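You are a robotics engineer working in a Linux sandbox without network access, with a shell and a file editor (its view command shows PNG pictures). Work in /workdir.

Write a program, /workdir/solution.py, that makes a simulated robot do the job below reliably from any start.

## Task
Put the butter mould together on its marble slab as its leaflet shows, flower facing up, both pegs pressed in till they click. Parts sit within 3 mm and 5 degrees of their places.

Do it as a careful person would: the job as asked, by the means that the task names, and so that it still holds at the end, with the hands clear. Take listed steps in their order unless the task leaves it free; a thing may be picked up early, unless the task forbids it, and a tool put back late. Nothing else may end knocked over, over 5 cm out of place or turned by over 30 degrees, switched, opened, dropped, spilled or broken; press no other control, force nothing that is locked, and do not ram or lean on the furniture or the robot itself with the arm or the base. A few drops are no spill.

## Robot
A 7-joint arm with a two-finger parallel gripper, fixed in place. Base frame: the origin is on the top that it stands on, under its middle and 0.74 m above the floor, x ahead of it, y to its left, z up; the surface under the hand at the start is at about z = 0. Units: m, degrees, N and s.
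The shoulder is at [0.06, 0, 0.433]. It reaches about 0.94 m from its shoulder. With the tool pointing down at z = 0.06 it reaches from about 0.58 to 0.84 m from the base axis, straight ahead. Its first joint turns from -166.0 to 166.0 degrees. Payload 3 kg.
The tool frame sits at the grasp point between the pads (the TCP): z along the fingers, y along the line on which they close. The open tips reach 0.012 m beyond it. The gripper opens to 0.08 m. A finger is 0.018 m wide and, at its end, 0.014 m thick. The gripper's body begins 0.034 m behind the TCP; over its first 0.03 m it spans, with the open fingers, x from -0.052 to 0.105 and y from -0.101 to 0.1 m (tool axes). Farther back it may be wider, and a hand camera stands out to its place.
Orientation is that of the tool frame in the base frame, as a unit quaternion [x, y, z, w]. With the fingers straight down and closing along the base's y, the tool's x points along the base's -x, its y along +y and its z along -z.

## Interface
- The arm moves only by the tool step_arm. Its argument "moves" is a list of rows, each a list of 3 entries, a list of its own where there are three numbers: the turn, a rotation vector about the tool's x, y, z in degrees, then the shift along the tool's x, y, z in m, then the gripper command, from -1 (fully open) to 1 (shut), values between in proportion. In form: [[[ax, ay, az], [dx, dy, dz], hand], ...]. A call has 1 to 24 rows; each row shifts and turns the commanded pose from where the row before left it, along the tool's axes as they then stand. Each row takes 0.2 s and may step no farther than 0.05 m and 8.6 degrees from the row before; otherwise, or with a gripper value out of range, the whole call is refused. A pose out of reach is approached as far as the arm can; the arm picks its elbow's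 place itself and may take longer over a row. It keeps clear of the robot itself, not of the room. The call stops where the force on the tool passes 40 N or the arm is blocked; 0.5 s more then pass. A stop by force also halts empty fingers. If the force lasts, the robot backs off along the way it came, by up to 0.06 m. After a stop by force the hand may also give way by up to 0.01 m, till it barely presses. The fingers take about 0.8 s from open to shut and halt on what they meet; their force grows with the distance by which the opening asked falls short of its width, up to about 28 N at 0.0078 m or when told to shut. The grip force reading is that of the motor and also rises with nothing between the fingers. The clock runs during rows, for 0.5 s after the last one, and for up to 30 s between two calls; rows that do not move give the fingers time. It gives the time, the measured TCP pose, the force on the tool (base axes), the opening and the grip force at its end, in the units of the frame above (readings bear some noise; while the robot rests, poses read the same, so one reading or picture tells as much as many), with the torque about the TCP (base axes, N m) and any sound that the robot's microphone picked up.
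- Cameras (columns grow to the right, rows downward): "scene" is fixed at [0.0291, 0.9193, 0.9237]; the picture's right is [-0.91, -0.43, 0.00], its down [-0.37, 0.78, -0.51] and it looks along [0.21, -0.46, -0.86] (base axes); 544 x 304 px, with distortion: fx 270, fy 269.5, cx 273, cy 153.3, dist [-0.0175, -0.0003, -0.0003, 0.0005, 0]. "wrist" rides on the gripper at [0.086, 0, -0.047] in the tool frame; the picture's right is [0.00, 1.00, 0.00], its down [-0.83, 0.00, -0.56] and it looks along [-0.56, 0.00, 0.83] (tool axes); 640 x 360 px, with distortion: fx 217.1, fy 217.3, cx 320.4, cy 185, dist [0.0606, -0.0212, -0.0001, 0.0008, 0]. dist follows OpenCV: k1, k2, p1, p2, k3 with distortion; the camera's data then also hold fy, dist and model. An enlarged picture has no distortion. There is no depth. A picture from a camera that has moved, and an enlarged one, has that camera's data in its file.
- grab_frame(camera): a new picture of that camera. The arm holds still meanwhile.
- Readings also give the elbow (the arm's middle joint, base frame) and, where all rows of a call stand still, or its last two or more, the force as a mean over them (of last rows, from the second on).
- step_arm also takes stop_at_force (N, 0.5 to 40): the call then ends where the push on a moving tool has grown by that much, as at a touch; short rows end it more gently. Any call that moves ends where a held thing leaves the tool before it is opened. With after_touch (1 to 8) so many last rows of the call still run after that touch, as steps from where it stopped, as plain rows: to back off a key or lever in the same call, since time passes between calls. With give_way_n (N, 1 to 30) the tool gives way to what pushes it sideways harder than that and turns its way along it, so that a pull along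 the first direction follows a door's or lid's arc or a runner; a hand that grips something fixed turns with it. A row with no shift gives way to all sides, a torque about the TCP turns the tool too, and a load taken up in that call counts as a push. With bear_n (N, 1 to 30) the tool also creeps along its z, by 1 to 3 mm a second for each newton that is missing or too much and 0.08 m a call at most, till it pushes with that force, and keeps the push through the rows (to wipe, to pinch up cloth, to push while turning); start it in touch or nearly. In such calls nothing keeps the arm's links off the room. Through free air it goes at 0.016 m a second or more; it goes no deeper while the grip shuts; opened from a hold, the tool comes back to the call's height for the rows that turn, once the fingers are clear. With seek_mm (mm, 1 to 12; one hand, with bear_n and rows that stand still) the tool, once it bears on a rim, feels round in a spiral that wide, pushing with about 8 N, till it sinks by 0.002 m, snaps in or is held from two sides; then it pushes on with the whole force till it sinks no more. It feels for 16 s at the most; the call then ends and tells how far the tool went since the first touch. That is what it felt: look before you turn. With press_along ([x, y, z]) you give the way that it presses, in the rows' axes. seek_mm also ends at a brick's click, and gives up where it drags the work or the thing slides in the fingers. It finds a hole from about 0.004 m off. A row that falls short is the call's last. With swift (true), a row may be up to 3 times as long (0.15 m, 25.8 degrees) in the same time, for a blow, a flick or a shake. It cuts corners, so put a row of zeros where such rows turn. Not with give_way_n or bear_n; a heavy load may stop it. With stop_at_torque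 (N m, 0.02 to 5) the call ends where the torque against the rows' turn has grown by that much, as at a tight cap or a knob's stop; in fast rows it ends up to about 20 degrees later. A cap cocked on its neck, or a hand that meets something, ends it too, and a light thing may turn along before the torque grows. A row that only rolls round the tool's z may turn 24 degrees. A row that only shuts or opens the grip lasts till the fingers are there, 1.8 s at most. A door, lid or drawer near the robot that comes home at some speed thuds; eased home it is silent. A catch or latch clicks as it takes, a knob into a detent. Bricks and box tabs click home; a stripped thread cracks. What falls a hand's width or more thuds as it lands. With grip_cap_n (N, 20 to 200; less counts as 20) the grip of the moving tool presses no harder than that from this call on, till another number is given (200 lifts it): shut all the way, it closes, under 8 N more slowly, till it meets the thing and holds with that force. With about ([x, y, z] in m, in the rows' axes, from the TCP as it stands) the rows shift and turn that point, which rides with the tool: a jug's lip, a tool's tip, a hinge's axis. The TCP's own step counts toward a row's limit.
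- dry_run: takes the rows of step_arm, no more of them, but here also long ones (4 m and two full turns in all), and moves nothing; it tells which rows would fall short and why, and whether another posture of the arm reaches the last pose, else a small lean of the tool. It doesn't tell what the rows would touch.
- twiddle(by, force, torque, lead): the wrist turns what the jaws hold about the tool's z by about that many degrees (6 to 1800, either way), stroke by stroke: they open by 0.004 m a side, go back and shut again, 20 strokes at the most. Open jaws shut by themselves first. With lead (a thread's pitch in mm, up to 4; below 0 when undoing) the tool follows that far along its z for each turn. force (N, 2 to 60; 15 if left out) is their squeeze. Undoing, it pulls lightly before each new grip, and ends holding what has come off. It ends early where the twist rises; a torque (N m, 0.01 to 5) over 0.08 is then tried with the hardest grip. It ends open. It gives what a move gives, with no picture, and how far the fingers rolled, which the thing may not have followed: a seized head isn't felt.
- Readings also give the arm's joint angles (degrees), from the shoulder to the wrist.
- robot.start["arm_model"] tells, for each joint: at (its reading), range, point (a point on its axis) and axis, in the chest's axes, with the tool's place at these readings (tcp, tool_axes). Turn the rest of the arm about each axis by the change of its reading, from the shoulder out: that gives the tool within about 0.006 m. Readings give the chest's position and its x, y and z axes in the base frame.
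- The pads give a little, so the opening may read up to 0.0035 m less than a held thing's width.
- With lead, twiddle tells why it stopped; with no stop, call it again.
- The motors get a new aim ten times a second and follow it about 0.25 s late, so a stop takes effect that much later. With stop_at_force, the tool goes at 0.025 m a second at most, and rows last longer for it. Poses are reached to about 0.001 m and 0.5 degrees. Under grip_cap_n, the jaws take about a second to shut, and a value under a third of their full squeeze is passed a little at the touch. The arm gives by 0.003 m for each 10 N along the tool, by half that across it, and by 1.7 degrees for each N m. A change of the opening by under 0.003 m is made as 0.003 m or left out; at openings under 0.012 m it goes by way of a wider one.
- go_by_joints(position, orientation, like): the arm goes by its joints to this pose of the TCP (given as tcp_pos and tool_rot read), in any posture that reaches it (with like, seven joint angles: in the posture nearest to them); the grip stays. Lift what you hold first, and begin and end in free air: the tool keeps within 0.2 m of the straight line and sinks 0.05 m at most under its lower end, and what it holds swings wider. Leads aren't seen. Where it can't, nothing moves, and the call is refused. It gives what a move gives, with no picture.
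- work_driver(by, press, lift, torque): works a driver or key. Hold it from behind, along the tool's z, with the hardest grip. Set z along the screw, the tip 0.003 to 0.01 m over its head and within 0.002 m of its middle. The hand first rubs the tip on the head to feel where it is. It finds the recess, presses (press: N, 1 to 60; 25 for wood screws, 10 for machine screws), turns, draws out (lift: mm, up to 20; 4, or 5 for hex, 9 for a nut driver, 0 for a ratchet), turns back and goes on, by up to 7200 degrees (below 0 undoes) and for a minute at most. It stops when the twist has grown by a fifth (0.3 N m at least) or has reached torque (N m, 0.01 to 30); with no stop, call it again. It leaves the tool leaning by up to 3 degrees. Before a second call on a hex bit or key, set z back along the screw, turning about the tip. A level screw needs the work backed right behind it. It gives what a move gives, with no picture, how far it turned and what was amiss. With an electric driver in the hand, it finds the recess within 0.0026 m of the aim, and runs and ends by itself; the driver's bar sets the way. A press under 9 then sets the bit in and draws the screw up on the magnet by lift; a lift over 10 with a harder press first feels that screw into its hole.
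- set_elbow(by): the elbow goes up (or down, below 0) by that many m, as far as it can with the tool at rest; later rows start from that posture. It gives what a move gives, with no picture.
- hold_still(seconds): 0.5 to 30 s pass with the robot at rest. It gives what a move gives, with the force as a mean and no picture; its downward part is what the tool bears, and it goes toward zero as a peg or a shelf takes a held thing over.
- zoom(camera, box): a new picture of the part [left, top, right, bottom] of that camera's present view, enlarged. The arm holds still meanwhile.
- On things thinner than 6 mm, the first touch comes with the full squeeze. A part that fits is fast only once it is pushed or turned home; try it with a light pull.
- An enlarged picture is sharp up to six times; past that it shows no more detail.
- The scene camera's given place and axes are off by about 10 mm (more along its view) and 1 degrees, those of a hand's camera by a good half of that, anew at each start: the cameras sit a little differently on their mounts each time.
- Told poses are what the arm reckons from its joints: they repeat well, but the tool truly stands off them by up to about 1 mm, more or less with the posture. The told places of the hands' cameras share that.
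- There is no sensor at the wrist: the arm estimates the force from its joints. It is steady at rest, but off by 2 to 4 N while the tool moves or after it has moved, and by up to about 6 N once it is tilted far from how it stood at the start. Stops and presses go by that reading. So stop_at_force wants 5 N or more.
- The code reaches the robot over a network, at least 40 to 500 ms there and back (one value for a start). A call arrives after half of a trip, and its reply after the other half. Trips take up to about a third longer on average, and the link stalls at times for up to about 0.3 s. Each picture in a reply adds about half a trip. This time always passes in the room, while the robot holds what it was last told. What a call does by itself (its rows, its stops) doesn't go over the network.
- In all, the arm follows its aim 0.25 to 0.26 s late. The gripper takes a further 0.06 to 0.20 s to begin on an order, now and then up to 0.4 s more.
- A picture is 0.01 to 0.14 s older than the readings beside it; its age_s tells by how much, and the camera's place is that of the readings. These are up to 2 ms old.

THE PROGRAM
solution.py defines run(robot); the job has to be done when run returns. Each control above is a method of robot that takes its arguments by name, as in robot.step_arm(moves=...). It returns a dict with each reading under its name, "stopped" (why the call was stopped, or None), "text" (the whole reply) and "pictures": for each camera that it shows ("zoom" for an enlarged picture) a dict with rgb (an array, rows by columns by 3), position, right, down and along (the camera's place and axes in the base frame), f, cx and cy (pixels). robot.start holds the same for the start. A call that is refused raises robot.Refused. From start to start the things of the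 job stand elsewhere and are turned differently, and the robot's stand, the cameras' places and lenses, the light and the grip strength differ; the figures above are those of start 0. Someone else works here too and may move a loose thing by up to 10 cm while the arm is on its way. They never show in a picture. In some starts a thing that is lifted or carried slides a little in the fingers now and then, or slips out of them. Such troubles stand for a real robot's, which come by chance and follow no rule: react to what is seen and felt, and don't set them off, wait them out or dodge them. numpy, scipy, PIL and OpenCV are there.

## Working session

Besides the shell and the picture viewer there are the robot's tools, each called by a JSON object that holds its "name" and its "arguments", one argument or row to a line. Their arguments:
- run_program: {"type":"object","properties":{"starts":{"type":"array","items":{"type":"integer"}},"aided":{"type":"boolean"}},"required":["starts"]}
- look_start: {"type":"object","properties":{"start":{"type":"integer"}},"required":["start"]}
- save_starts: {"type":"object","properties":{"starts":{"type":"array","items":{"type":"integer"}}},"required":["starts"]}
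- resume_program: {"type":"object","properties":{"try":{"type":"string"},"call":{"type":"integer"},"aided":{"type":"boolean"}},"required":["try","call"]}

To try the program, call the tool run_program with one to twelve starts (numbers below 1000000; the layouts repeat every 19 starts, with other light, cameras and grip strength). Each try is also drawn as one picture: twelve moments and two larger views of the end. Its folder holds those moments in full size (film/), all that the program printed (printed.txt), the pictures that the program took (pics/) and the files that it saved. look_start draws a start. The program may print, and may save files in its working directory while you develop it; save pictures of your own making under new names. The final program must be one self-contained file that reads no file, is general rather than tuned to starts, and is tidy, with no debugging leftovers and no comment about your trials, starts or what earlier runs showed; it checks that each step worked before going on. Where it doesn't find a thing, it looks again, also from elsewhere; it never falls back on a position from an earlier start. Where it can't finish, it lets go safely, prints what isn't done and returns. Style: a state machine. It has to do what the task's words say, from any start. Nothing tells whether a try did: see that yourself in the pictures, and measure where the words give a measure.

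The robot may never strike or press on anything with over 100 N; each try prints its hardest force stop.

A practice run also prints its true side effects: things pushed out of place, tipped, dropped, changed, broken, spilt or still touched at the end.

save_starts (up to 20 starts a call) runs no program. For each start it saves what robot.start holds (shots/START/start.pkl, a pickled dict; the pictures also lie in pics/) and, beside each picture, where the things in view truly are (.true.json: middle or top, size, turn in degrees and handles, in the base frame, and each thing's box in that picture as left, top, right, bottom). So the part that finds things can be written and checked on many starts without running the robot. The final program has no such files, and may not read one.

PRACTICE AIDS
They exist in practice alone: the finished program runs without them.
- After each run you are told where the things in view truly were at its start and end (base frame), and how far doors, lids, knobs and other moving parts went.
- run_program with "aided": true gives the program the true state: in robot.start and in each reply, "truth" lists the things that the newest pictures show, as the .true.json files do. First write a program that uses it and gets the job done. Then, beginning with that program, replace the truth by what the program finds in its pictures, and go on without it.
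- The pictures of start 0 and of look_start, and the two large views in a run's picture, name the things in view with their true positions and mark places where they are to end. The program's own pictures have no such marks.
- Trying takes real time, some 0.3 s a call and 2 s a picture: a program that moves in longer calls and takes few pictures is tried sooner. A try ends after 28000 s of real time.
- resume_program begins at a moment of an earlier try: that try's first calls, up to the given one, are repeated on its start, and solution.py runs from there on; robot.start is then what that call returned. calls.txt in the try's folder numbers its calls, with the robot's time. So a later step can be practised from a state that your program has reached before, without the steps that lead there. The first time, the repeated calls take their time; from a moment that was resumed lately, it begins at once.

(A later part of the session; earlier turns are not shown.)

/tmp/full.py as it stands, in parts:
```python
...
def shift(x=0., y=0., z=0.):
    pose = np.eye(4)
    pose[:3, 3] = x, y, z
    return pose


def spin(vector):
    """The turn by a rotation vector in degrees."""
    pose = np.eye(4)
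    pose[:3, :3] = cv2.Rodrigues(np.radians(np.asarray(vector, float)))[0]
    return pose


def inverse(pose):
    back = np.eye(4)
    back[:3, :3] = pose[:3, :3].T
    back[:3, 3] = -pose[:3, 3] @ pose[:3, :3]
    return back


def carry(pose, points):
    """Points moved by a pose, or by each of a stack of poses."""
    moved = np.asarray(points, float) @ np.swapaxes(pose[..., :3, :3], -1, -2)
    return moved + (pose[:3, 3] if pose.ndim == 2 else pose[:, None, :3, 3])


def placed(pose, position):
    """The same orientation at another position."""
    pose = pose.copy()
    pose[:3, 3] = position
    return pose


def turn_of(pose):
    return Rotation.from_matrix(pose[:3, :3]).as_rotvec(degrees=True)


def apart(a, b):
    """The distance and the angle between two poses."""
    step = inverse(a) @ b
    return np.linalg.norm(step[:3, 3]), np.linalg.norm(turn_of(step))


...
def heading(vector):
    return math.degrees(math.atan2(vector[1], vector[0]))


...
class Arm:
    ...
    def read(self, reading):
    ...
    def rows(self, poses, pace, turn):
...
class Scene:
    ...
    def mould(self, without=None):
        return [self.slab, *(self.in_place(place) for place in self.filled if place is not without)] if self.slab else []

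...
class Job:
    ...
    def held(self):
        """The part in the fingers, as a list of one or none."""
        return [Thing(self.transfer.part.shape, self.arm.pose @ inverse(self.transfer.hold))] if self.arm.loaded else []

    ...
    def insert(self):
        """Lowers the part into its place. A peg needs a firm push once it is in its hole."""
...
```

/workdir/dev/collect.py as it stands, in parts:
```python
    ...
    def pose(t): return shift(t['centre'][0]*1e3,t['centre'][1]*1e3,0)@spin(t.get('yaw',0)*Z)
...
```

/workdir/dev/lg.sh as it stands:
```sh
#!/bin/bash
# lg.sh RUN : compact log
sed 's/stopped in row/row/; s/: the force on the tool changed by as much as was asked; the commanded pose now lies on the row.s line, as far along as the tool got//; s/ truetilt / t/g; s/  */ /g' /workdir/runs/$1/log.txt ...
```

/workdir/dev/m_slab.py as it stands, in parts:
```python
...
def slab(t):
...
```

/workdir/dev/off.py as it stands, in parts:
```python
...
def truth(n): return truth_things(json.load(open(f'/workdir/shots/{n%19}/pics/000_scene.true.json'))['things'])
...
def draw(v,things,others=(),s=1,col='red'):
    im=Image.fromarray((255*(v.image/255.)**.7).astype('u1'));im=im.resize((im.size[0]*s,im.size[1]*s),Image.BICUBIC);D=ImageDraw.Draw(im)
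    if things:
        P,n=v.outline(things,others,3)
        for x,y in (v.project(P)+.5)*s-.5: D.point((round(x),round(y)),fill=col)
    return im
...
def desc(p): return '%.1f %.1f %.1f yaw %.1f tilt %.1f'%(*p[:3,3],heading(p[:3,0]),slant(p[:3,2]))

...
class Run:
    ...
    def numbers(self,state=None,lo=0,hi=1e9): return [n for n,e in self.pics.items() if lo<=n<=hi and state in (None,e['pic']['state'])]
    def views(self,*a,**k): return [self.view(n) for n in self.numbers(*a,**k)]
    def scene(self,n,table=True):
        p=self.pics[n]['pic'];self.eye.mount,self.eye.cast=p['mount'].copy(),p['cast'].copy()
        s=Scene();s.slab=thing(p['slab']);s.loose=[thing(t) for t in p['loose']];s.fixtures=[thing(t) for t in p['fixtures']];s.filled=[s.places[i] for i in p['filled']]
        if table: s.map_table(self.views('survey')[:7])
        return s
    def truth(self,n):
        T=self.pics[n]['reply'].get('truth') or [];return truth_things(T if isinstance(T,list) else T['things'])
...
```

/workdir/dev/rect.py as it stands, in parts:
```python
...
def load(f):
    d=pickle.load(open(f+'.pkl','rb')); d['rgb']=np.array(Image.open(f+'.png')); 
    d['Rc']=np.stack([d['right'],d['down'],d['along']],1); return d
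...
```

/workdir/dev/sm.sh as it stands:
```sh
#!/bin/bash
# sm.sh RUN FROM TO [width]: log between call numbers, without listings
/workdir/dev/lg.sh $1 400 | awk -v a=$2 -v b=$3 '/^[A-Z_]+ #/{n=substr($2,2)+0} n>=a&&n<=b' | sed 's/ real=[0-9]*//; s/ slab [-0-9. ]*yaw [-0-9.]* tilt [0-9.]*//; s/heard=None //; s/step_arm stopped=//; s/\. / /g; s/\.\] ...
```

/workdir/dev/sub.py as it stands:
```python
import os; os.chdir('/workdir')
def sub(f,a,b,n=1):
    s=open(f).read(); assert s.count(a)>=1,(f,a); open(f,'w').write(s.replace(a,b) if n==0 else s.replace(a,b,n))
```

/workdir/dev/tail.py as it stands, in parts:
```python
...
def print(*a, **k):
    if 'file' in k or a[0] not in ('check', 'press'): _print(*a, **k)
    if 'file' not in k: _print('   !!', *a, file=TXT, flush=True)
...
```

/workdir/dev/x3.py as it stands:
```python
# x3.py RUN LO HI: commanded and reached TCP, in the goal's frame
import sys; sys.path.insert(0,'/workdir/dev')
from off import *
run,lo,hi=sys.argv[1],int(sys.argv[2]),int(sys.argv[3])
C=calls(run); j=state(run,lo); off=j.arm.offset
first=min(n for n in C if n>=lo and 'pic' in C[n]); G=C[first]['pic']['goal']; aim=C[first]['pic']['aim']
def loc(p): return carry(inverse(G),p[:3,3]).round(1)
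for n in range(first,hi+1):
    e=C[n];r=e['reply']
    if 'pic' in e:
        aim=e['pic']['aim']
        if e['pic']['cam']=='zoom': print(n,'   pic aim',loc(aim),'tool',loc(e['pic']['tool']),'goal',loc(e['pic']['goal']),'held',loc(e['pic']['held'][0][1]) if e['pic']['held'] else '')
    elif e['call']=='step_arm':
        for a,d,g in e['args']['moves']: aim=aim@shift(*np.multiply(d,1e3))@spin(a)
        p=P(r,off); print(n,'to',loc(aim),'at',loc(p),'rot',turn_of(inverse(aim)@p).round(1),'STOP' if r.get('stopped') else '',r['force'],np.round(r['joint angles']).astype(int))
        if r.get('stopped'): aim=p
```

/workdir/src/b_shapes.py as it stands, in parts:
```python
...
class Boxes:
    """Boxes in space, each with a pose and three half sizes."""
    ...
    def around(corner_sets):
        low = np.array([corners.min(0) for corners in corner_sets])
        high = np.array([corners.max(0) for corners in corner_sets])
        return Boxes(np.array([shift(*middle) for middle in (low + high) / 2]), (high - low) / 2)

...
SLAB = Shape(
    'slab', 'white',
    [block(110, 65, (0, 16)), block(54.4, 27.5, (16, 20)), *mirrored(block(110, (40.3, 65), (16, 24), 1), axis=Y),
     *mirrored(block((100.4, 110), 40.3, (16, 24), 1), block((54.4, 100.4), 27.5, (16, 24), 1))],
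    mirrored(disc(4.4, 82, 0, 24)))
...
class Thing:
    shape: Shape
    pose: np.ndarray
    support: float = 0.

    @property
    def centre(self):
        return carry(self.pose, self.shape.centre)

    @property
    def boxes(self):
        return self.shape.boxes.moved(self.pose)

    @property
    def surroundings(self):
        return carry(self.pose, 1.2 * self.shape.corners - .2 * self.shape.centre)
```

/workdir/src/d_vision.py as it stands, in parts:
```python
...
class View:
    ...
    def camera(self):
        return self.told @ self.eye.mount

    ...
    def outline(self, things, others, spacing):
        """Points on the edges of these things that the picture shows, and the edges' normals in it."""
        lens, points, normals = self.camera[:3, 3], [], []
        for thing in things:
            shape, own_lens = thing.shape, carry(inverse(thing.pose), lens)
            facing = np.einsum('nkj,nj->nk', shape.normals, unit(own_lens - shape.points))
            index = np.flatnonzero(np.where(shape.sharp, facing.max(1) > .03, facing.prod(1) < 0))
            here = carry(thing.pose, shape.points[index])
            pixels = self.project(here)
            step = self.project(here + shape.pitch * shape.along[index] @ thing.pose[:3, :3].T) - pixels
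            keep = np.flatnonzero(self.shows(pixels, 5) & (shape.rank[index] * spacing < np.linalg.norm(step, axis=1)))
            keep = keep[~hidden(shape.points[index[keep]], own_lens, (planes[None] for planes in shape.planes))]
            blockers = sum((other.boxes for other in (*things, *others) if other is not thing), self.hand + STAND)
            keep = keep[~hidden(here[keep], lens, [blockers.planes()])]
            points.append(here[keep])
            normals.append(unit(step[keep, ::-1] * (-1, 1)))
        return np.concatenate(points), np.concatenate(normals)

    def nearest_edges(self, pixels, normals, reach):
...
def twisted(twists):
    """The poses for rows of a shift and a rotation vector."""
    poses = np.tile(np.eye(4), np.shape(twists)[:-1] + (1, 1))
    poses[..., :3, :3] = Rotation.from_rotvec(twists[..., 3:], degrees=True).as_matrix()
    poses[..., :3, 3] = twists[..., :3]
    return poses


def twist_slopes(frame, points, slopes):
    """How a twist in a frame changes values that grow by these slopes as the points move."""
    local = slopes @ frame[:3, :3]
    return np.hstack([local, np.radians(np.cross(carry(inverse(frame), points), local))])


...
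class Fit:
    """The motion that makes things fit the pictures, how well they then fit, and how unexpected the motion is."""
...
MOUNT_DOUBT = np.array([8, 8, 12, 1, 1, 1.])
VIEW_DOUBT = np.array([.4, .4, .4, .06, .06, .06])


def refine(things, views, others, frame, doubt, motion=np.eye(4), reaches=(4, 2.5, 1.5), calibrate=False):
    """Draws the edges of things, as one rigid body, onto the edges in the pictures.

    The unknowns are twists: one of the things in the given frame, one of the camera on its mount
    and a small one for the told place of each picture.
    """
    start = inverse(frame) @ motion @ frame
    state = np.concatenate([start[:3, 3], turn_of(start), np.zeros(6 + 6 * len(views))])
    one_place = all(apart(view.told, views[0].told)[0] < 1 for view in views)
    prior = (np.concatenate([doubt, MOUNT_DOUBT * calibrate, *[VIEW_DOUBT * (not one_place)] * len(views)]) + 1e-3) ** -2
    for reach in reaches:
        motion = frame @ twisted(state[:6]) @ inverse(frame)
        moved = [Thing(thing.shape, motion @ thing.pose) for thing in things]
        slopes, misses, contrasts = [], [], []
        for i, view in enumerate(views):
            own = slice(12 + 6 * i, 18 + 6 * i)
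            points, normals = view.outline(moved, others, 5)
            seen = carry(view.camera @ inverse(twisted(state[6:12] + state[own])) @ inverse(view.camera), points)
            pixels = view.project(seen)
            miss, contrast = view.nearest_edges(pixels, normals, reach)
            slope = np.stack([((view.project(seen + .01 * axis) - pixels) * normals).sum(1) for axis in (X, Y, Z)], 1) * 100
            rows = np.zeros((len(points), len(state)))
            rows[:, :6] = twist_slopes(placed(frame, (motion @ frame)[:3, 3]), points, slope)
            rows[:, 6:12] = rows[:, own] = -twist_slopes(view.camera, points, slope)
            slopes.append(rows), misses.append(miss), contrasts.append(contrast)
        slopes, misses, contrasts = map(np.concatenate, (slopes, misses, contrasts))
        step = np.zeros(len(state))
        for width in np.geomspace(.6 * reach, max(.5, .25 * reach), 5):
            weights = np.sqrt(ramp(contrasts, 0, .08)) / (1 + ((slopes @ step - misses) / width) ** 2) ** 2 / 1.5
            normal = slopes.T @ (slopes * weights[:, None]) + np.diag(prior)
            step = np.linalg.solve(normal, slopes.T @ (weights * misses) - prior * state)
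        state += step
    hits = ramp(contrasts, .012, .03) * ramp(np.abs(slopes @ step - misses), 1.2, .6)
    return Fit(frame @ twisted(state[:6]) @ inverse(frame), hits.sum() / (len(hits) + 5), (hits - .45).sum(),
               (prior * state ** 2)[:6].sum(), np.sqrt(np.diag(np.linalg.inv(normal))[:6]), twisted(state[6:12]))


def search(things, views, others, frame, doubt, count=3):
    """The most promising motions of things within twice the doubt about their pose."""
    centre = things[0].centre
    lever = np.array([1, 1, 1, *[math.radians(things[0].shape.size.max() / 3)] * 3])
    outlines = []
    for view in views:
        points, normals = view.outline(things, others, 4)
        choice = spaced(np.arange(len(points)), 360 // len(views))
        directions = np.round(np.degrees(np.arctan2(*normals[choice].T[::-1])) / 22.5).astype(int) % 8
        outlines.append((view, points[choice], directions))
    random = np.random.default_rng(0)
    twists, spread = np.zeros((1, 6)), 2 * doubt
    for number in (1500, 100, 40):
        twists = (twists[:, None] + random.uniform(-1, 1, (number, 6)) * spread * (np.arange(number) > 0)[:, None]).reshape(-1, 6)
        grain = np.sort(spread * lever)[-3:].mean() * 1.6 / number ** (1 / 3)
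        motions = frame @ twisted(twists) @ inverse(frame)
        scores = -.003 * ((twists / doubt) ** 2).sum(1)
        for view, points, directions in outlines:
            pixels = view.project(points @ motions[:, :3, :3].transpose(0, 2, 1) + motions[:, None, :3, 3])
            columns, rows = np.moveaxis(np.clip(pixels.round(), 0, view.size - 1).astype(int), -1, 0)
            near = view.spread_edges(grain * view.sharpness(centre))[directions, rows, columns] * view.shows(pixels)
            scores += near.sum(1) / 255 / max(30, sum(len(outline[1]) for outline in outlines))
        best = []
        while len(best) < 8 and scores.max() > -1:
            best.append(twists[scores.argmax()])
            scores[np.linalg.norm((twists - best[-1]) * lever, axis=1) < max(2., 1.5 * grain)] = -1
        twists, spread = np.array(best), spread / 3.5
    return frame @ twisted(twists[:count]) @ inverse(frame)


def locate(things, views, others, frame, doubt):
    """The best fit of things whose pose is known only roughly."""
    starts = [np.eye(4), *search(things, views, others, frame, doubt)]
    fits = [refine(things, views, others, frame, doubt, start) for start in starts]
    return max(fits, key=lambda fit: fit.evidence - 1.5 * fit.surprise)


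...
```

```bash
cd /workdir/dev; cat > /tmp/e.py <<'E'
import sys; sys.path.insert(0,'/workdir/dev')
from sub import sub
f='src/d_vision.py'
sub(f,'''        """Points on the edges of these things that the picture shows, and the edges' normals in it."""
        lens, points, normals = self.camera[:3, 3], [], []
''','''        """Points on the edges of these things that the picture shows, the edges' normals in it, and whose they are."""
        lens, points, normals = self.camera[:3, 3], [], []
''')
sub(f,'''        return np.concatenate(points), np.concatenate(normals)
''','''        return np.concatenate(points), np.concatenate(normals), np.repeat(np.arange(len(things)), list(map(len, points)))
''')
sub(f,'''VIEW_DOUBT = np.array([.4, .4, .4, .06, .06, .06])
''','''VIEW_DOUBT = np.array([.4, .4, .4, .06, .06, .06])
SLACK = np.array([.3, .3, .1, 1.2, .1, .2])
''')
sub(f,'''reaches=(4, 2.5, 1.5), calibrate=False):
    """Draws the edges of things, as one rigid body, onto the edges in the pictures.

    The unknowns are twists: one of the things in the given frame, one of the camera on its mount
    and a small one for the told place of each picture.
    """
    start = inverse(frame) @ motion @ frame
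    state = np.concatenate([start[:3, 3], turn_of(start), np.zeros(6 + 6 * len(views))])
    one_place = all(apart(view.told, views[0].told)[0] < 1 for view in views)
    prior = (np.concatenate([doubt, MOUNT_DOUBT * calibrate, *[VIEW_DOUBT * (not one_place)] * len(views)]) + 1e-3) ** -2
    for reach in reaches:
        motion = frame @ twisted(state[:6]) @ inverse(frame)
        moved = [Thing(thing.shape, motion @ thing.pose) for thing in things]
        slopes, misses, contrasts = [], [], []
        for i, view in enumerate(views):
            own = slice(12 + 6 * i, 18 + 6 * i)
            points, normals = view.outline(moved, others, 5)
            seen = carry(view.camera @ inverse(twisted(state[6:12] + state[own])) @ inverse(view.camera), points)
''','''reaches=(4, 2.5, 1.5), calibrate=False):
    """Draws the edges of things, as one body, onto the edges in the pictures.

    The unknowns are twists: one of the body in the given frame, one of the camera on its mount, a small one
    for the told place of each picture, and a small one for each thing that sits slackly in the body.
    """
    one_place = all(apart(view.told, views[0].told)[0] < 1 for view in views)
    doubts = [doubt, MOUNT_DOUBT * calibrate, *[VIEW_DOUBT * (not one_place)] * len(views), *(SLACK * thing.slack for thing in things)]
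    prior, state = (np.ravel(doubts) + 1e-3) ** -2, np.zeros((len(doubts), 6))
    start = inverse(frame) @ motion @ frame
    state[0] = *start[:3, 3], *turn_of(start)
    for reach in reaches:
        motion = frame @ twisted(state[0]) @ inverse(frame)
        moved = [Thing(thing.shape, motion @ thing.pose @ own) for thing, own in zip(things, twisted(state[-len(things):]))]
        slopes, misses, contrasts = [], [], []
        for own, view in enumerate(views, 2):
            points, normals, owners = view.outline(moved, others, 5)
            seen = carry(view.camera @ inverse(twisted(state[1] + state[own])) @ inverse(view.camera), points)
''')
sub(f,'''            rows = np.zeros((len(points), len(state)))
            rows[:, :6] = twist_slopes(placed(frame, (motion @ frame)[:3, 3]), points, slope)
            rows[:, 6:12] = rows[:, own] = -twist_slopes(view.camera, points, slope)
            slopes.append(rows), misses.append(miss), contrasts.append(contrast)
        slopes, misses, contrasts = map(np.concatenate, (slopes, misses, contrasts))
        step = np.zeros(len(state))
''','''            rows = np.zeros((len(points), *state.shape))
            rows[:, 0] = twist_slopes(placed(frame, (motion @ frame)[:3, 3]), points, slope)
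            rows[:, 1] = rows[:, own] = -twist_slopes(view.camera, points, slope)
            for i, thing in enumerate(moved):
                rows[owners == i, i - len(things)] = twist_slopes(thing.pose, points[owners == i], slope[owners == i])
            slopes.append(rows.reshape(-1, state.size)), misses.append(miss), contrasts.append(contrast)
        slopes, misses, contrasts = map(np.concatenate, (slopes, misses, contrasts))
        step = np.zeros(state.size)
''')
sub(f,'''- prior * state)
        state += step
''','''- prior * state.ravel())
        state += step.reshape(-1, 6)
''')
sub(f,'''    return Fit(frame @ twisted(state[:6]) @ inverse(frame), hits.sum() / (len(hits) + 5), (hits - .45).sum(),
               (prior * state ** 2)[:6].sum(), np.sqrt(np.diag(np.linalg.inv(normal))[:6]), twisted(state[6:12]))
''','''    return Fit(frame @ twisted(state[0]) @ inverse(frame), hits.sum() / (len(hits) + 5), (hits - .45).sum(),
               prior[:6] @ state[0] ** 2, np.sqrt(np.diag(np.linalg.inv(normal))[:6]), twisted(state[1]))
''')
sub(f,'''        points, normals = view.outline(things, others, 4)
''','''        points, normals, _ = view.outline(things, others, 4)
''')
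sub('src/b_shapes.py','''    support: float = 0.

''','''    support: float = 0.
    slack: bool = False

''')
sub('dev/off.py','P,n=v.outline','P,n,_=v.outline')
E
python /tmp/e.py
cat > y3.py <<'E'
from off import *
import re
out=[]
for d in sorted(sum((glob.glob('/workdir/runs/%s_*'%b) for b in sys.argv[1:]),[])):
    name=d.split('/')[-1]
    try: R=Run(name)
    except Exception as e: print(name,e);continue
    L=open(d+'/log.txt').read()
    ins=[(int(m.group(1)),m.group(2)) for m in re.finditer(r'INSERT #(\d+)[^\n]*\n(?:\s[^\n]*\n)*([A-Z]+)',L)]
    k=0
    yaw0=heading(R.pics[R.numbers('search')[0]]['pic']['slab'][1][:3,0])
    for n,nxt in ins:
        if n not in R.pics or n-1 not in R.pics: continue
        p=R.pics[n]['pic']
        if not p['held'] or p['held'][0][0]!='long board': continue
        k+=1
        if k>3: break
        s=R.scene(n,False);held=thing(p['held'][0]);V=[R.view(n-1),R.view(n)]
        for v in V: v.hand=v.hand+Boxes(held.boxes.poses,held.boxes.halves+3)
        place=min(s.next_places,key=lambda q:apart(s.slab.pose@q.pose,held.pose)[0])
        f=locate(s.mould(),V,s.around(),shift(*s.slab.centre),np.array([2,2,1.5,.2,.2,1]));A=f.motion@s.slab.pose
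        s.slab=Thing(SLAB,shift(*s.slab.pose[:2,3])@spin(yaw0*Z));M=s.mould()
        for t in M[1:]: t.slack=True
        res=[]
        for yd in (1,.25):
            g=locate(M,V,s.around(),shift(*s.slab.centre),np.array([2,2,1.5,.2,.2,yd]));B=g.motion@s.slab.pose
            e=carry(inverse(B@place.pose)@A@place.pose,[(-100,0,8),(100,0,8)])-[(-100,0,8),(100,0,8)]
            res.append((e,heading(B[:3,0])-yaw0,g))
        print(name,n,len(M),'%-8s'%nxt,'yaw rigid %5.2f'%(heading(A[:3,0])-yaw0),*['| yaw %5.2f dx %4.1f dy %4.1f %4.1f sup %.2f d %.2f'%(y,e[0,0],e[0,1],e[1,1],g.support,g.doubt[:2].max()) for e,y,g in res],flush=True)
E
python y3.py 025 026
```

```text
025_start1 117 2 RELEASE  yaw rigid -0.01 | yaw  0.00 dx  0.1 dy -0.0 -0.0 sup 0.73 d 0.09 | yaw -0.00 dx  0.1 dy -0.0 -0.0 sup 0.73 d 0.09
025_start1 138 3 ALIGN    yaw rigid -0.41 | yaw -0.09 dx  0.5 dy  0.6 -0.6 sup 0.80 d 0.10 | yaw -0.07 dx  0.5 dy  0.6 -0.6 sup 0.80 d 0.10
025_start1 146 3 ALIGN    yaw rigid -0.43 | yaw -0.16 dx  0.5 dy  0.5 -0.4 sup 0.80 d 0.10 | yaw -0.12 dx  0.5 dy  0.5 -0.5 sup 0.80 d 0.10
025_start12 83 2 RELEASE  yaw rigid -0.06 | yaw -0.06 dx -0.1 dy -0.1 -0.1 sup 0.81 d 0.16 | yaw -0.06 dx -0.2 dy -0.1 -0.1 sup 0.81 d 0.16
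025_start12 103 3 RELEASE  yaw rigid -0.14 | yaw -0.01 dx  0.4 dy  0.3 -0.2 sup 0.83 d 0.09 | yaw -0.00 dx  0.4 dy  0.3 -0.2 sup 0.83 d 0.09
025_start13 80 2 RELEASE  yaw rigid -0.01 | yaw -0.03 dx -0.0 dy -0.1 -0.0 sup 0.81 d 0.09 | yaw -0.03 dx -0.0 dy -0.1 -0.0 sup 0.81 d 0.09
025_start13 100 3 RELEASE  yaw rigid  0.14 | yaw  0.02 dx -0.1 dy -0.1  0.3 sup 0.80 d 0.11 | yaw  0.01 dx -0.1 dy -0.1  0.3 sup 0.80 d 0.11
025_start15 103 2 RELEASE  yaw rigid  0.05 | yaw  0.02 dx -0.1 dy -0.2 -0.1 sup 0.80 d 0.10 | yaw  0.02 dx -0.1 dy -0.2 -0.1 sup 0.80 d 0.10
025_start15 155 3 RELEASE  yaw rigid  0.22 | yaw -0.09 dx -0.6 dy -0.4  0.7 sup 0.86 d 0.13 | yaw -0.07 dx -0.4 dy -0.4  0.7 sup 0.85 d 0.13
025_start17 102 2 RELEASE  yaw rigid  0.06 | yaw  0.01 dx -0.1 dy -0.1  0.1 sup 0.83 d 0.13 | yaw  0.01 dx -0.1 dy -0.1  0.1 sup 0.83 d 0.13
025_start17 123 3 RELEASE  yaw rigid -0.11 | yaw -0.05 dx  0.1 dy  0.2 -0.0 sup 0.86 d 0.14 | yaw -0.05 dx  0.1 dy  0.2 -0.0 sup 0.86 d 0.13
025_start18 110 2 ALIGN    yaw rigid -0.06 | yaw -0.03 dx  0.1 dy -0.1 -0.2 sup 0.81 d 0.09 | yaw -0.03 dx  0.1 dy -0.1 -0.2 sup 0.81 d 0.09
025_start18 118 2 ALIGN    yaw rigid -0.07 | yaw -0.00 dx  0.1 dy -0.1 -0.3 sup 0.82 d 0.09 | yaw -0.01 dx  0.1 dy -0.1 -0.3 sup 0.82 d 0.09
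025_start18 126 2 RELEASE  yaw rigid -0.16 | yaw -0.05 dx  0.2 dy -0.1 -0.5 sup 0.81 d 0.09 | yaw -0.04 dx  0.2 dy -0.1 -0.5 sup 0.81 d 0.09
025_start20 119 2 RELEASE  yaw rigid  0.05 | yaw -0.04 dx  0.2 dy -1.0 -0.7 sup 0.62 d 0.12 | yaw -0.05 dx  0.1 dy -1.0 -0.6 sup 0.62 d 0.12
025_start20 140 3 RELEASE  yaw rigid -0.04 | yaw -0.13 dx -0.3 dy -0.2  0.1 sup 0.79 d 0.09 | yaw -0.08 dx -0.2 dy -0.1  0.1 sup 0.79 d 0.09
025_start20 270 2 RELEASE  yaw rigid  0.06 | yaw  0.05 dx  0.0 dy -0.1 -0.1 sup 0.72 d 0.10 | yaw  0.05 dx  0.0 dy -0.1 -0.1 sup 0.72 d 0.10
025_start22 85 2 RELEASE  yaw rigid -0.03 | yaw -0.03 dx  0.0 dy -0.0 -0.0 sup 0.76 d 0.08 | yaw -0.03 dx  0.0 dy -0.0 -0.0 sup 0.76 d 0.08
025_start22 116 3 RELEASE  yaw rigid -0.28 | yaw -0.37 dx -0.0 dy -0.7 -0.3 sup 0.81 d 0.19 | yaw -0.20 dx  0.1 dy -0.4 -0.7 sup 0.81 d 0.19
025_start26 97 2 RELEASE  yaw rigid -0.09 | yaw -0.07 dx  0.3 dy  0.1 -0.0 sup 0.80 d 0.13 | yaw -0.07 dx  0.3 dy  0.1 -0.0 sup 0.80 d 0.13
025_start26 116 3 RELEASE  yaw rigid -0.04 | yaw  0.01 dx -0.0 dy  0.0 -0.1 sup 0.81 d 0.14 | yaw  0.02 dx -0.0 dy  0.1 -0.1 sup 0.81 d 0.13
025_start37 116 2 RELEASE  yaw rigid  0.08 | yaw -0.10 dx -0.2 dy -0.1  0.5 sup 0.74 d 0.09 | yaw -0.09 dx -0.2 dy -0.1  0.4 sup 0.73 d 0.09
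025_start37 137 3 ALIGN    yaw rigid -0.17 | yaw -0.02 dx  0.4 dy  0.2 -0.3 sup 0.81 d 0.19 | yaw -0.02 dx  0.4 dy  0.2 -0.4 sup 0.81 d 0.19
025_start37 145 3 ALIGN    yaw rigid -0.19 | yaw -0.07 dx  0.2 dy  0.2 -0.2 sup 0.80 d 0.18 | yaw -0.05 dx  0.3 dy  0.2 -0.3 sup 0.80 d 0.18
025_start5 82 2 RELEASE  yaw rigid -0.00 | yaw -0.01 dx -0.0 dy  0.1  0.1 sup 0.71 d 0.10 | yaw -0.01 dx -0.0 dy  0.1  0.1 sup 0.71 d 0.10
025_start5 101 3 RELEASE  yaw rigid -0.31 | yaw -0.06 dx  0.5 dy  0.7 -0.2 sup 0.76 d 0.10 | yaw -0.05 dx  0.5 dy  0.7 -0.2 sup 0.76 d 0.10
025_start9 81 2 RELEASE  yaw rigid  0.01 | yaw  0.02 dx  0.0 dy -0.0 -0.0 sup 0.75 d 0.10 | yaw  0.02 dx  0.0 dy -0.0 -0.0 sup 0.75 d 0.10
025_start9 111 3 RELEASE  yaw rigid -0.05 | yaw  0.09 dx -0.0 dy  0.0 -0.5 sup 0.83 d 0.23 | yaw  0.02 dx -0.1 dy -0.2 -0.4 sup 0.83 d 0.23
026_start15 85 2 RELEASE  yaw rigid -0.13 | yaw -0.08 dx  0.1 dy  0.1 -0.1 sup 0.81 d 0.10 | yaw -0.07 dx  0.1 dy  0.1 -0.1 sup 0.82 d 0.10
026_start15 108 3 RELEASE  yaw rigid -0.01 | yaw -0.01 dx -0.2 dy  0.2  0.2 sup 0.84 d 0.15 | yaw -0.01 dx -0.2 dy  0.2  0.2 sup 0.84 d 0.15
026_start20 120 2 RELEASE  yaw rigid  0.19 | yaw  0.04 dx -0.2 dy -0.7 -0.1 sup 0.69 d 0.12 | yaw  0.04 dx -0.2 dy -0.7 -0.1 sup 0.69 d 0.12
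026_start20 144 3 RELEASE  yaw rigid -0.16 | yaw -0.02 dx  0.4 dy  0.4 -0.1 sup 0.79 d 0.09 | yaw -0.02 dx  0.4 dy  0.4 -0.1 sup 0.79 d 0.09
026_start26 93 2 RELEASE  yaw rigid -0.06 | yaw -0.03 dx  0.2 dy  0.1 -0.0 sup 0.80 d 0.12 | yaw -0.03 dx  0.2 dy  0.1 -0.0 sup 0.80 d 0.12
026_start26 115 3 RELEASE  yaw rigid -0.04 | yaw  0.01 dx -0.0 dy  0.1 -0.1 sup 0.78 d 0.09 | yaw  0.02 dx -0.0 dy  0.1 -0.1 sup 0.78 d 0.09
026_start39 143 2 RELEASE  yaw rigid -0.03 | yaw  0.04 dx  0.1 dy  0.2  0.0 sup 0.75 d 0.08 | yaw  0.03 dx  0.1 dy  0.2  0.0 sup 0.75 d 0.08
026_start39 181 3 RELEASE  yaw rigid  0.04 | yaw -0.25 dx -0.4 dy -0.8  0.2 sup 0.90 d 0.13 | yaw -0.06 dx -0.3 dy -0.2  0.2 sup 0.90 d 0.13
026_start41 99 2 RELEASE  yaw rigid -0.06 | yaw -0.11 dx -0.4 dy -0.1  0.1 sup 0.80 d 0.12 | yaw -0.10 dx -0.4 dy -0.0  0.1 sup 0.80 d 0.12
026_start41 124 3 ALIGN    yaw rigid -0.57 | yaw -0.04 dx  0.8 dy  0.5 -1.3 sup 0.81 d 0.10 | yaw -0.06 dx  0.7 dy  0.6 -1.2 sup 0.81 d 0.10
026_start41 138 3 ALIGN    yaw rigid -0.50 | yaw -0.09 dx  0.7 dy  0.2 -1.2 sup 0.82 d 0.11 | yaw -0.06 dx  0.7 dy  0.2 -1.3 sup 0.82 d 0.11
026_start43 95 2 RELEASE  yaw rigid -0.06 | yaw -0.03 dx  0.1 dy  0.0 -0.1 sup 0.84 d 0.13 | yaw -0.03 dx  0.1 dy  0.0 -0.1 sup 0.84 d 0.13
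026_start43 118 3 ALIGN    yaw rigid -0.11 | yaw -0.12 dx  0.0 dy -0.1 -0.1 sup 0.82 d 0.10 | yaw -0.08 dx  0.0 dy -0.0 -0.2 sup 0.81 d 0.10
026_start43 129 3 RELEASE  yaw rigid -0.15 | yaw -0.09 dx  0.0 dy  0.0 -0.2 sup 0.80 d 0.10 | yaw -0.09 dx  0.0 dy -0.1 -0.3 sup 0.81 d 0.10
026_start45 91 2 RELEASE  yaw rigid -0.08 | yaw -0.08 dx -0.1 dy  0.1  0.1 sup 0.80 d 0.15 | yaw -0.09 dx -0.2 dy  0.1  0.1 sup 0.80 d 0.16
026_start45 113 3 RELEASE  yaw rigid -0.02 | yaw  0.06 dx  0.2 dy  0.1 -0.2 sup 0.82 d 0.15 | yaw  0.05 dx  0.2 dy  0.1 -0.1 sup 0.83 d 0.15
026_start47 89 2 RELEASE  yaw rigid -0.07 | yaw -0.06 dx  0.1 dy  0.1  0.0 sup 0.82 d 0.10 | yaw -0.05 dx  0.1 dy  0.1 -0.0 sup 0.82 d 0.09
026_start47 111 3 RELEASE  yaw rigid -0.07 | yaw -0.04 dx -0.1 dy  0.0 -0.1 sup 0.77 d 0.09 | yaw -0.03 dx -0.0 dy  0.0 -0.1 sup 0.77 d 0.09
026_start50 87 2 RELEASE  yaw rigid -0.08 | yaw -0.04 dx  0.1 dy  0.2  0.0 sup 0.76 d 0.15 | yaw -0.03 dx  0.1 dy  0.2  0.0 sup 0.76 d 0.14
026_start50 109 3 RELEASE  yaw rigid -0.15 | yaw -0.07 dx  0.3 dy  0.2 -0.1 sup 0.78 d 0.09 | yaw -0.19 dx  0.2 dy -0.3 -0.2 sup 0.79 d 0.10
026_start51 99 2 RELEASE  yaw rigid  0.01 | yaw  0.03 dx -0.0 dy  0.1  0.1 sup 0.82 d 0.12 | yaw  0.03 dx -0.0 dy  0.1  0.1 sup 0.83 d 0.12
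026_start51 137 3 ALIGN    yaw rigid  0.28 | yaw -0.01 dx -0.3 dy -0.2  0.8 sup 0.82 d 0.09 | yaw  0.01 dx -0.3 dy -0.2  0.7 sup 0.82 d 0.09
026_start51 148 3 RELEASE  yaw rigid  0.29 | yaw  0.02 dx -0.3 dy -0.2  0.8 sup 0.79 d 0.09 | yaw  0.02 dx -0.3 dy -0.2  0.8 sup 0.79 d 0.09
026_start53 93 2 RELEASE  yaw rigid -0.02 | yaw  0.03 dx  0.0 dy  0.0 -0.2 sup 0.77 d 0.17 | yaw  0.03 dx  0.0 dy  0.0 -0.2 sup 0.77 d 0.17
026_start53 134 3 RELEASE  yaw rigid -0.15 | yaw -0.01 dx  0.1 dy  0.2 -0.3 sup 0.77 d 0.08 | yaw -0.00 dx  0.1 dy  0.2 -0.3 sup 0.77 d 0.08
026_start56 90 2 RELEASE  yaw rigid -0.11 | yaw -0.25 dx -0.1 dy -0.4  0.1 sup 0.72 d 0.10 | yaw -0.18 dx -0.1 dy -0.2  0.0 sup 0.71 d 0.09
026_start56 115 3 ALIGN    yaw rigid  0.00 | yaw -0.07 dx -0.3 dy -0.2  0.1 sup 0.81 d 0.10 | yaw -0.06 dx -0.2 dy -0.1  0.1 sup 0.81 d 0.10
026_start56 129 3 ALIGN    yaw rigid  0.04 | yaw -0.04 dx -0.2 dy -0.2  0.1 sup 0.79 d 0.10 | yaw -0.04 dx -0.2 dy -0.2  0.1 sup 0.79 d 0.10
```

```bash
cd /workdir; dev/sm.sh 026_start56 100 160 190; echo; dev/sm.sh 026_start43 105 131 190; cd dev; python x3.py 026_start56 109 143
```

```text
 #103 go_by_joints REFUSED it found no way there; nothing moved [ 4 8 -5 151 -59 7 -88] [ -7 -9 -4 160 -102 -8 -150]
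ALIGN #107 t=269
 #109 sup 0.84 0.73 d0.09 off [-1.1 -0.2 46 ] [ 0.1 0.3 -0.2] hold [ 0.9 0.2 64.9] 9.9 [err [ 1.1 -0.2 -0.1] 0 t0] [err [ 1.7 -0.2 0 ] 0 t0]
 #112 sup 0.80 0.77 d0.08 off [-0.3 -0.8 24.5] [ 0 0.3 -0.3] hold [ 0.9 0.2 65 ] 9.8 [err [ 1.2 -0.2 -0.5] 0 t0] [err [ 1.6 -0.3 0.1] 0 t0]
 #115 sup 0.83 0.77 d0.07 off [-0.9 -0.2 12.5] [-0.1 0.1 0.2] hold [ 0.9 0.2 64.8] 9.9 [err [1 0 0.3] -0 t1] [err [ 1.5 -0.1 -0.2] 0 t0]
INSERT #115 t=279
 #116 row 5 f=[-3.3, 0.7, -1.5] tcp=[250.3 -65.9 85 ] w=11.9 q=[ -35 31 -0 152 -149 -8 -191]
 #117 row 3 f=[-4.1, 4.3, 4.5] tcp=[250 -65.9 84.7] w=11.9 q=[ -35 31 -0 151 -149 -8 -191]
 ends [-0.4 -0.3 29.9] q [ -31 26 -4 153 -150 -12 -189]
ALIGN #118 t=288
 #120 sup 0.77 0.76 d0.08 off [-2.7 -0.1 29.5] [-0.4 1.6 0 ] hold [ 1 0.2 64.7] 11.7 [err [1.2 0.2 0.5] -1 t2] [err [ 1.5 -0.1 0.1] 0 t0]
 #123 sup 0.78 0.75 d0.08 off [-1 0.3 24.8] [ 0.1 -0.1 -0 ] hold [ 1 0.3 64.9] 11.7 [err [ 0.9 0.6 -0.1] -1 t0] [err [ 1.5 -0.1 0.2] 1 t0]
 #126 sup 0.72 0.74 d0.08 off [ 0.7 0.5 24.5] [ 0.2 -0.5 -0.1] hold [ 0.9 0.3 65.6] 11.4 [err [ 0.8 0.5 -0.6] -1 t0] [err [ 1.5 -0.2 0 ] 1 t0]
 #129 sup 0.81 0.76 d0.07 off [-0.5 0.2 12.8] [-0.2 0.2 0 ] hold [ 1 0.2 64.6] 11.8 [err [0.3 0.2 0.7] -1 t0] [err [ 1.4 -0.1 -0 ] 0 t0]
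INSERT #129 t=303
 #130 row 5 f=[-1.5, 1.7, -0.2] tcp=[251.1 -67 86.7] w=11.9 q=[ -34 32 -2 150 -150 -10 -190]
 #131 row 3 f=[-2.3, 2.7, -0.3] tcp=[250.3 -66.1 84.7] w=11.9 q=[ -34 32 -2 150 -150 -10 -190]
 ends [-0.1 0.2 29.1] q [ -31 27 -4 151 -151 -14 -189]
ALIGN #132 t=311
 #134 sup 0.79 0.76 d0.09 off [-2.1 0.1 28.8] [-0.5 1.6 -0 ] hold [ 1 0.3 64.9] 13.5 [err [ 0.6 0.6 -0.2] 0 t2] [err [ 1.4 -0.1 0.1] 0 t0]
 #137 sup 0.75 0.76 d0.08 off [-0.8 0.8 25.7] [ 0.4 0.1 -0 ] hold [ 1.1 0.3 64.5] 13.7 [err [1.3 0.6 0.7] 1 t0] [err [ 1.4 -0.2 0.2] 1 t0]
 #140 sup 0.79 0.75 d0.07 off [-1.3 0.2 11.5] [-0.3 -0.1 -0 ] hold [ 1.1 0.2 64.6] 13.7 [err [1 0.4 0.5] -1 t1] [err [ 1.5 -0 -0 ] 0 t0]
INSERT #140 t=321
 #141 row 4 f=[-2.1, 0.7, -1.6] tcp=[250.8 -67.6 86.9] w=11.9 q=[ -34 33 -2 149 -151 -13 -190]
 #142 row 3 f=[-3.5, 2.2, -1.0] tcp=[251.2 -67.6 84.6] w=11.9 q=[ -33 33 -3 148 -151 -12 -189]
 ends [-1.5 -0.3 30 ] q [ -29 29 -6 150 -152 -17 -187]
ALIGN #143 t=329
 #145 sup 0.79 0.76 d0.08 off [-4 -0.1 29.6] [ 0.3 2 -0.1] hold [ 1.1 0.2 64.8] 15.9 [err [ 1.1 0.7 -0.5] 0 t2] [err [1.5 0 0 ] 1 t0]
 #148 sup 0.81 0.73 d0.09 off [ 0.7 -0.1 25.1] [-0 0.1 0 ] hold [ 1.2 0.2 64.6] 16.0 [err [0.8 0.3 0.2] -0 t0] [err [1.3 0.1 0.2] 0 t0]
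 #151 sup 0.79 0.75 d0.07 off [ 0.7 0.1 12.5] [0 0 0] hold [ 1.2 0.2 64.6] 16.0 [err [1.2 0.2 0.3] -0 t0] [err [ 1.8 -0.1 -0.1] 1 t0]
INSERT #151 t=339
 #152 row 5 f=[-1.6, 3.0, -1.5] tcp=[250.3 -65.6 80.5] w=11.9 q=[ -34 36 -3 146 -151 -15 -190]
 ends [ 1.3 -0.1 0.2] q [ -34 36 -3 146 -151 -15 -190]
 !! check long board [ 0.5 -0.8 0.2] 0.5 0.64 63 55
 !! check long board [0.4 0.9 1.4] 1.1 0.76 113 106
 !! check flower print [-0.3 0.1 0 ] 0.9 0.65 47 35
 plan short board cost 1.4 hold [ 0 0 58] tilt 20 w 10 drop 0.0 seat q [ 30 34 -2 134 -13 31 -12] [ -3 23 -17 161 -48 13 -6]
APPROACH #155 t=349
 short board 438.0 182.1 8.7 yaw 52.1 tilt 0.4 [err [0.8 0 0.7] 0 t0]
 width 10.1 q [ 29 34 -2 135 -15 30 -10]

ALIGN #110 t=247
 #112 sup 0.90 0.83 d0.11 off [ 0.7 0.8 45.7] [-0.1 0.2 -0.2] hold [ 0 -0.4 65.4] 19.8 [err [-1 -2.4 -0.3] 0 t0] [err [-0.7 -2.5 0.1] -1 t0]
 #115 sup 0.90 0.82 d0.10 off [-0.6 -0.3 24.9] [-0.1 0.1 -0.2] hold [-0 -0.4 65.4] 19.8 [err [-0.9 -1.5 -0.2] 0 t0] [err [-1 -2.5 0.1] -1 t0]
 #118 sup 0.90 0.81 d0.07 off [ 0.2 -0.2 11.9] [-0.2 0.1 -0.2] hold [-0 -0.4 65.4] 19.8 [err [-0.8 -1.7 -0.3] 0 t0] [err [-0.8 -2.5 -0.1] -1 t0]
INSERT #118 t=257
 #119 row 3 f=[-0.3, 1.3, -1.7] tcp=[257.7 172.4 89.5] w=11.9 q=[ 56 21 -15 163 -47 14 -3]
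 #120 row 4 f=[-0.5, -1.7, -0.9] tcp=[257.3 171.4 85.1] w=11.9 q=[ 56 22 -16 162 -48 12 -3]
 ends [-0.4 0.8 30 ] q [ 54 15 -12 165 -43 18 -8]
ALIGN #121 t=265
 #123 sup 0.88 0.82 d0.09 off [ 1.5 0.7 29.7] [ 0.3 -1.4 0.2] hold [-0.1 -0.4 65.3] 21.1 [err [-0.4 -2.4 0.6] -0 t1] [err [-0.7 -2.4 0.1] -1 t0]
 #126 sup 0.89 0.83 d0.09 off [-0.1 0.2 25.1] [-0 0 0.1] hold [-0 -0.4 65.3] 21.1 [err [-0.1 -2.1 -0.1] -0 t0] [err [-0.6 -2.5 -0 ] -1 t0]
 #129 sup 0.90 0.80 d0.07 off [-0.2 0.3 11.8] [-0.1 -0 0.1] hold [-0 -0.4 65.4] 21.2 [err [-0.2 -2 -0.3] -0 t0] [err [-0.7 -2.4 0 ] -1 t0]
INSERT #129 t=274
 #130 row 5 f=[-1.1, 1.2, 3.0] tcp=[256.4 171.9 81.3] w=11.9 q=[ 56 23 -14 162 -48 14 -2]
 ends [-0.3 0.5 0.3] q [ 56 23 -14 162 -48 14 -2]
109    pic aim [ -0.3  -0.3 111.1] tool [ -0.6  -0.3 110.8] goal [ 0. -0.  0.] held [-0.7 -0.3 44.8]
110 to [ 0.4 -0.2 89.9] at [ 0.9 -1.1 89.5] rot [ 0.  -0.2  0.3]  [-2.2, 1.8, -0.7] [ -31   27   -4  153 -149  -11 -190]
112    pic aim [ 0.4 -0.2 89.9] tool [ 0.3 -0.9 89.5] goal [-0.1 -0.1 -0.1] held [-0.6 -0.9 24.6]
113 to [ 0.4  0.3 77.2] at [-0.3 -0.3 77.1] rot [-0.1 -0.1  0. ]  [-2.4, 2.6, -2.4] [ -34   30   -2  152 -149   -9 -191]
115    pic aim [ 0.4  0.3 77.2] tool [-0.2 -0.1 77.2] goal [-0.2  0.1 -0. ] held [-0.8 -0.2 12.2]
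116 to [ 0.9  0.2 63.1] at [ 1.4 -0.3 69.2] rot [ 0.1 -0.4 -0.1] STOP [-3.3, 0.7, -1.5] [ -35   31    0  152 -149   -8 -191]
117 to [ 1.5 -0.3 63. ] at [ 1.6 -0.1 68.9] rot [-0.1  0.1 -0. ] STOP [-4.1, 4.3, 4.5] [ -35   31    0  151 -149   -8 -191]
118 to [ 0.6  0.2 94.5] at [-0.3  0.  94.4] rot [-0.1  0.3 -0.2]  [-3.8, 1.9, -0.2] [ -31   26   -4  153 -150  -12 -189]
120    pic aim [ 0.5 -0.1 94.5] tool [-0.5  0.3 94.2] goal [ 0.   0.  -0.3] held [-0.8 -0.1 29.4]
121 to [ 1.  -0.4 89.9] at [-0.6 -0.1 89.5] rot [ 0.1  0.4 -0.1]  [-1.4, 1.6, -0.1] [ -30   28   -5  151 -150  -14 -189]
123    pic aim [ 1.  -0.4 89.9] tool [-0.7  0.1 89.8] goal [0.  0.1 0. ] held [-1.2  0.4 25. ]
124 to [ 1.7 -0.5 90.1] at [ 0.6  0.1 89.4] rot [ 0.1  0.4 -0. ]  [-1.4, 1.0, -0.6] [ -30   28   -5  151 -150  -14 -189]
126    pic aim [ 1.7 -0.5 90.1] tool [ 0.7  0.4 89.2] goal [0.  0.  0.1] held [ 0.3  0.5 24.3]
127 to [ 1.3 -0.6 77.6] at [ 0.5  0.  77.5] rot [-0.1  0.5 -0. ]  [-0.1, 1.2, -1.2] [ -33   30   -2  150 -150  -12 -190]
129    pic aim [ 1.3 -0.6 77.6] tool [ 0.4  0.4 77.7] goal [-0.   0.1 -0.1] held [ 0.1  0.1 12.1]
130 to [ 1.3 -0.5 63.1] at [ 0.1 -0.4 70.9] rot [-0.1  0.  -0.1] STOP [-1.5, 1.7, -0.2] [ -34   32   -2  150 -150  -10 -190]
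131 to [ 0.1 -0.3 63. ] at [ 1.3 -0.2 68.9] rot [-0.   0.   0.2] STOP [-2.3, 2.7, -0.3] [ -34   32   -2  150 -150  -10 -190]
132 to [ 1.8  0.  94.5] at [ 0.2  0.4 93.6] rot [-0.2  0.2 -0.2]  [-2.1, 1.6, -0.8] [ -31   27   -4  151 -151  -14 -189]
134    pic aim [ 0.6 -0.1 94.5] tool [ 0.3  0.6 93.7] goal [ 0.1  0.1 -0.1] held [-0.2  0.3 29.2]
135 to [-0.3 -0.4 90.4] at [ 0.   0.1 90.3] rot [ 0.1  0.3 -0.1]  [-1.2, 1.7, -0.5] [ -30   29   -6  150 -151  -16 -188]
137    pic aim [-0.3 -0.4 90.4] tool [-0.1  0.5 90.2] goal [0.1 0.1 0.1] held [-0.6  0.7 25.3]
138 to [-0.6 -0.4 76.7] at [-0.9  0.2 75.9] rot [-0.3  0.2 -0.1]  [0.3, 1.9, -1.5] [ -34   32   -3  149 -151  -14 -190]
140    pic aim [-0.6 -0.4 76.7] tool [-0.8  0.4 76.1] goal [0.  0.1 0.1] held [-1.4  0.1 11.6]
141 to [-0.2 -0.5 63.4] at [-0.3  0.2 71.1] rot [-0.4  0.  -0. ] STOP [-2.1, 0.7, -1.6] [ -34   33   -2  149 -151  -13 -190]
142 to [-0.2  0.3 63.1] at [-0.5 -0.1 68.8] rot [ 0.6 -0.2  0.1] STOP [-3.5, 2.2, -1.0] [ -33   33   -3  148 -151  -12 -189]
143 to [-0.6 -0.9 94.5] at [-1.2 -0.8 94.6] rot [-0.4  0.5  0. ]  [-0.6, 1.3, -0.4] [ -29   29   -6  150 -152  -17 -187]
```

```bash
cd /workdir/dev; cat > y4.py <<'E'
from off import *
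for d in sorted(sum((glob.glob('/workdir/runs/%s_*'%b) for b in sys.argv[1:]),[])):
    name=d.split('/')[-1]
    S=pickle.load(open(d+'/states.pkl','rb'));n=min(k for k,v in S.items() if v[0]=='search');j=state(name,n)
    pose,half=j.scene.table
    T=truth(int(name.split('start')[1]))
    b=carry(inverse(pose),0*Z)[:2]
    m=min((half-np.abs(carry(inverse(pose),t.centre)[:2])).min() for t in T if t.shape.pinches)
    print(name,desc(pose),half.round(),'base to edges',(half-b).round(),(half+b).round(),'parts to edge %.0f'%m,'leads',[int((half-np.abs(carry(inverse(pose),l)[:2])).min()) for l in j.leads])
E
python y4.py 025 026
```

```text
025_start1 218.1 130.0 0.0 yaw 0.0 tilt 0.0 [368. 600.] base to edges [586. 730.] [150. 470.] parts to edge 257 leads [346, 326, 69, 59, 96]
025_start12 285.0 175.0 0.0 yaw 90.0 tilt 0.0 [605. 385.] base to edges [780. 100.] [430. 670.] parts to edge 260 leads [380, 340, 60, 130, 30]
025_start13 295.0 -115.0 0.0 yaw 45.0 tilt 0.0 [601. 389.] base to edges [728.  99.] [474. 679.] parts to edge 226 leads [374, 339, 63, 134]
025_start15 277.0 -97.0 0.0 yaw 45.0 tilt 0.0 [601. 371.] base to edges [728. 106.] [474. 635.] parts to edge 249 leads [345, 311, 104]
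025_start17 290.0 410.0 0.0 yaw 90.0 tilt 0.0 [530. 390.] base to edges [940. 100.] [120. 680.] parts to edge 143 leads [360, 180, 50, 30]
025_start18 251.8 -61.8 0.0 yaw 45.0 tilt 0.0 [601. 370.] base to edges [735. 148.] [467. 592.] parts to edge 248 leads [330, 344, 49, 103]
025_start20 217.3 130.0 0.0 yaw 0.0 tilt 0.0 [367. 600.] base to edges [585. 730.] [150. 470.] parts to edge 257 leads [344, 324, 94]
025_start22 317.8 -67.8 0.0 yaw 45.0 tilt 0.0 [601. 372.] base to edges [778.  99.] [424. 644.] parts to edge 254 leads [347, 311, 106]
025_start26 267.5 175.0 0.0 yaw 0.0 tilt 0.0 [368. 595.] base to edges [635. 770.] [100. 420.] parts to edge 236 leads [355, 300, 50, 60, 105]
025_start37 246.1 -66.1 0.0 yaw 45.0 tilt 0.0 [601. 369.] base to edges [728. 148.] [474. 590.] parts to edge 255 leads [328, 342, 35, 102]
025_start5 269.5 180.0 0.0 yaw 0.0 tilt 0.0 [369. 600.] base to edges [639. 780.] [100. 420.] parts to edge 250 leads [338, 328, 60, 80, 108, 30]
025_start9 282.5 -97.5 0.0 yaw 45.0 tilt 0.0 [598. 368.] base to edges [728.  99.] [467. 636.] parts to edge 245 leads [353, 304, 35, 105]
026_start15 279.5 -99.5 0.0 yaw 45.0 tilt 0.0 [601. 367.] base to edges [728.  99.] [474. 635.] parts to edge 249 leads [345, 311, 104]
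026_start20 217.2 130.0 0.0 yaw 0.0 tilt 0.0 [367. 600.] base to edges [584. 730.] [150. 470.] parts to edge 257 leads [344, 324, 94]
026_start26 267.5 175.0 0.0 yaw 0.0 tilt 0.0 [368. 595.] base to edges [635. 770.] [100. 420.] parts to edge 236 leads [355, 300, 50, 105]
026_start39 216.5 130.0 0.0 yaw 0.0 tilt 0.0 [367. 600.] base to edges [583. 730.] [150. 470.] parts to edge 257 leads [343, 330, 120, 103]
026_start41 318.4 -63.4 0.0 yaw 45.0 tilt 0.0 [598. 376.] base to edges [778. 106.] [417. 646.] parts to edge 247 leads [349, 311, 108]
026_start43 270.7 180.0 0.0 yaw 0.0 tilt 0.0 [371. 600.] base to edges [641. 780.] [100. 420.] parts to edge 250 leads [341, 330, 40, 70, 111, 30, 30]
026_start45 268.1 180.0 0.0 yaw 0.0 tilt 0.0 [368. 600.] base to edges [636. 780.] [100. 420.] parts to edge 237 leads [356, 310, 50, 106, 30]
026_start47 283.1 -93.1 0.0 yaw 45.0 tilt 0.0 [601. 372.] base to edges [735. 106.] [467. 638.] parts to edge 246 leads [355, 325, 100]
026_start50 285.0 175.0 0.0 yaw 90.0 tilt 0.0 [595. 385.] base to edges [770. 100.] [420. 670.] parts to edge 250 leads [360, 330, 90, 80, 120]
026_start51 295.0 -115.0 0.0 yaw 45.0 tilt 0.0 [601. 389.] base to edges [728.  99.] [474. 679.] parts to edge 226 leads [374, 346, 70, 134]
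026_start53 280.2 -95.2 0.0 yaw 45.0 tilt 0.0 [598. 371.] base to edges [728. 106.] [467. 637.] parts to edge 246 leads [346, 318, 106]
026_start56 251.8 -61.8 0.0 yaw 45.0 tilt 0.0 [601. 370.] base to edges [735. 148.] [467. 592.] parts to edge 248 leads [330, 344, 63, 104]
```

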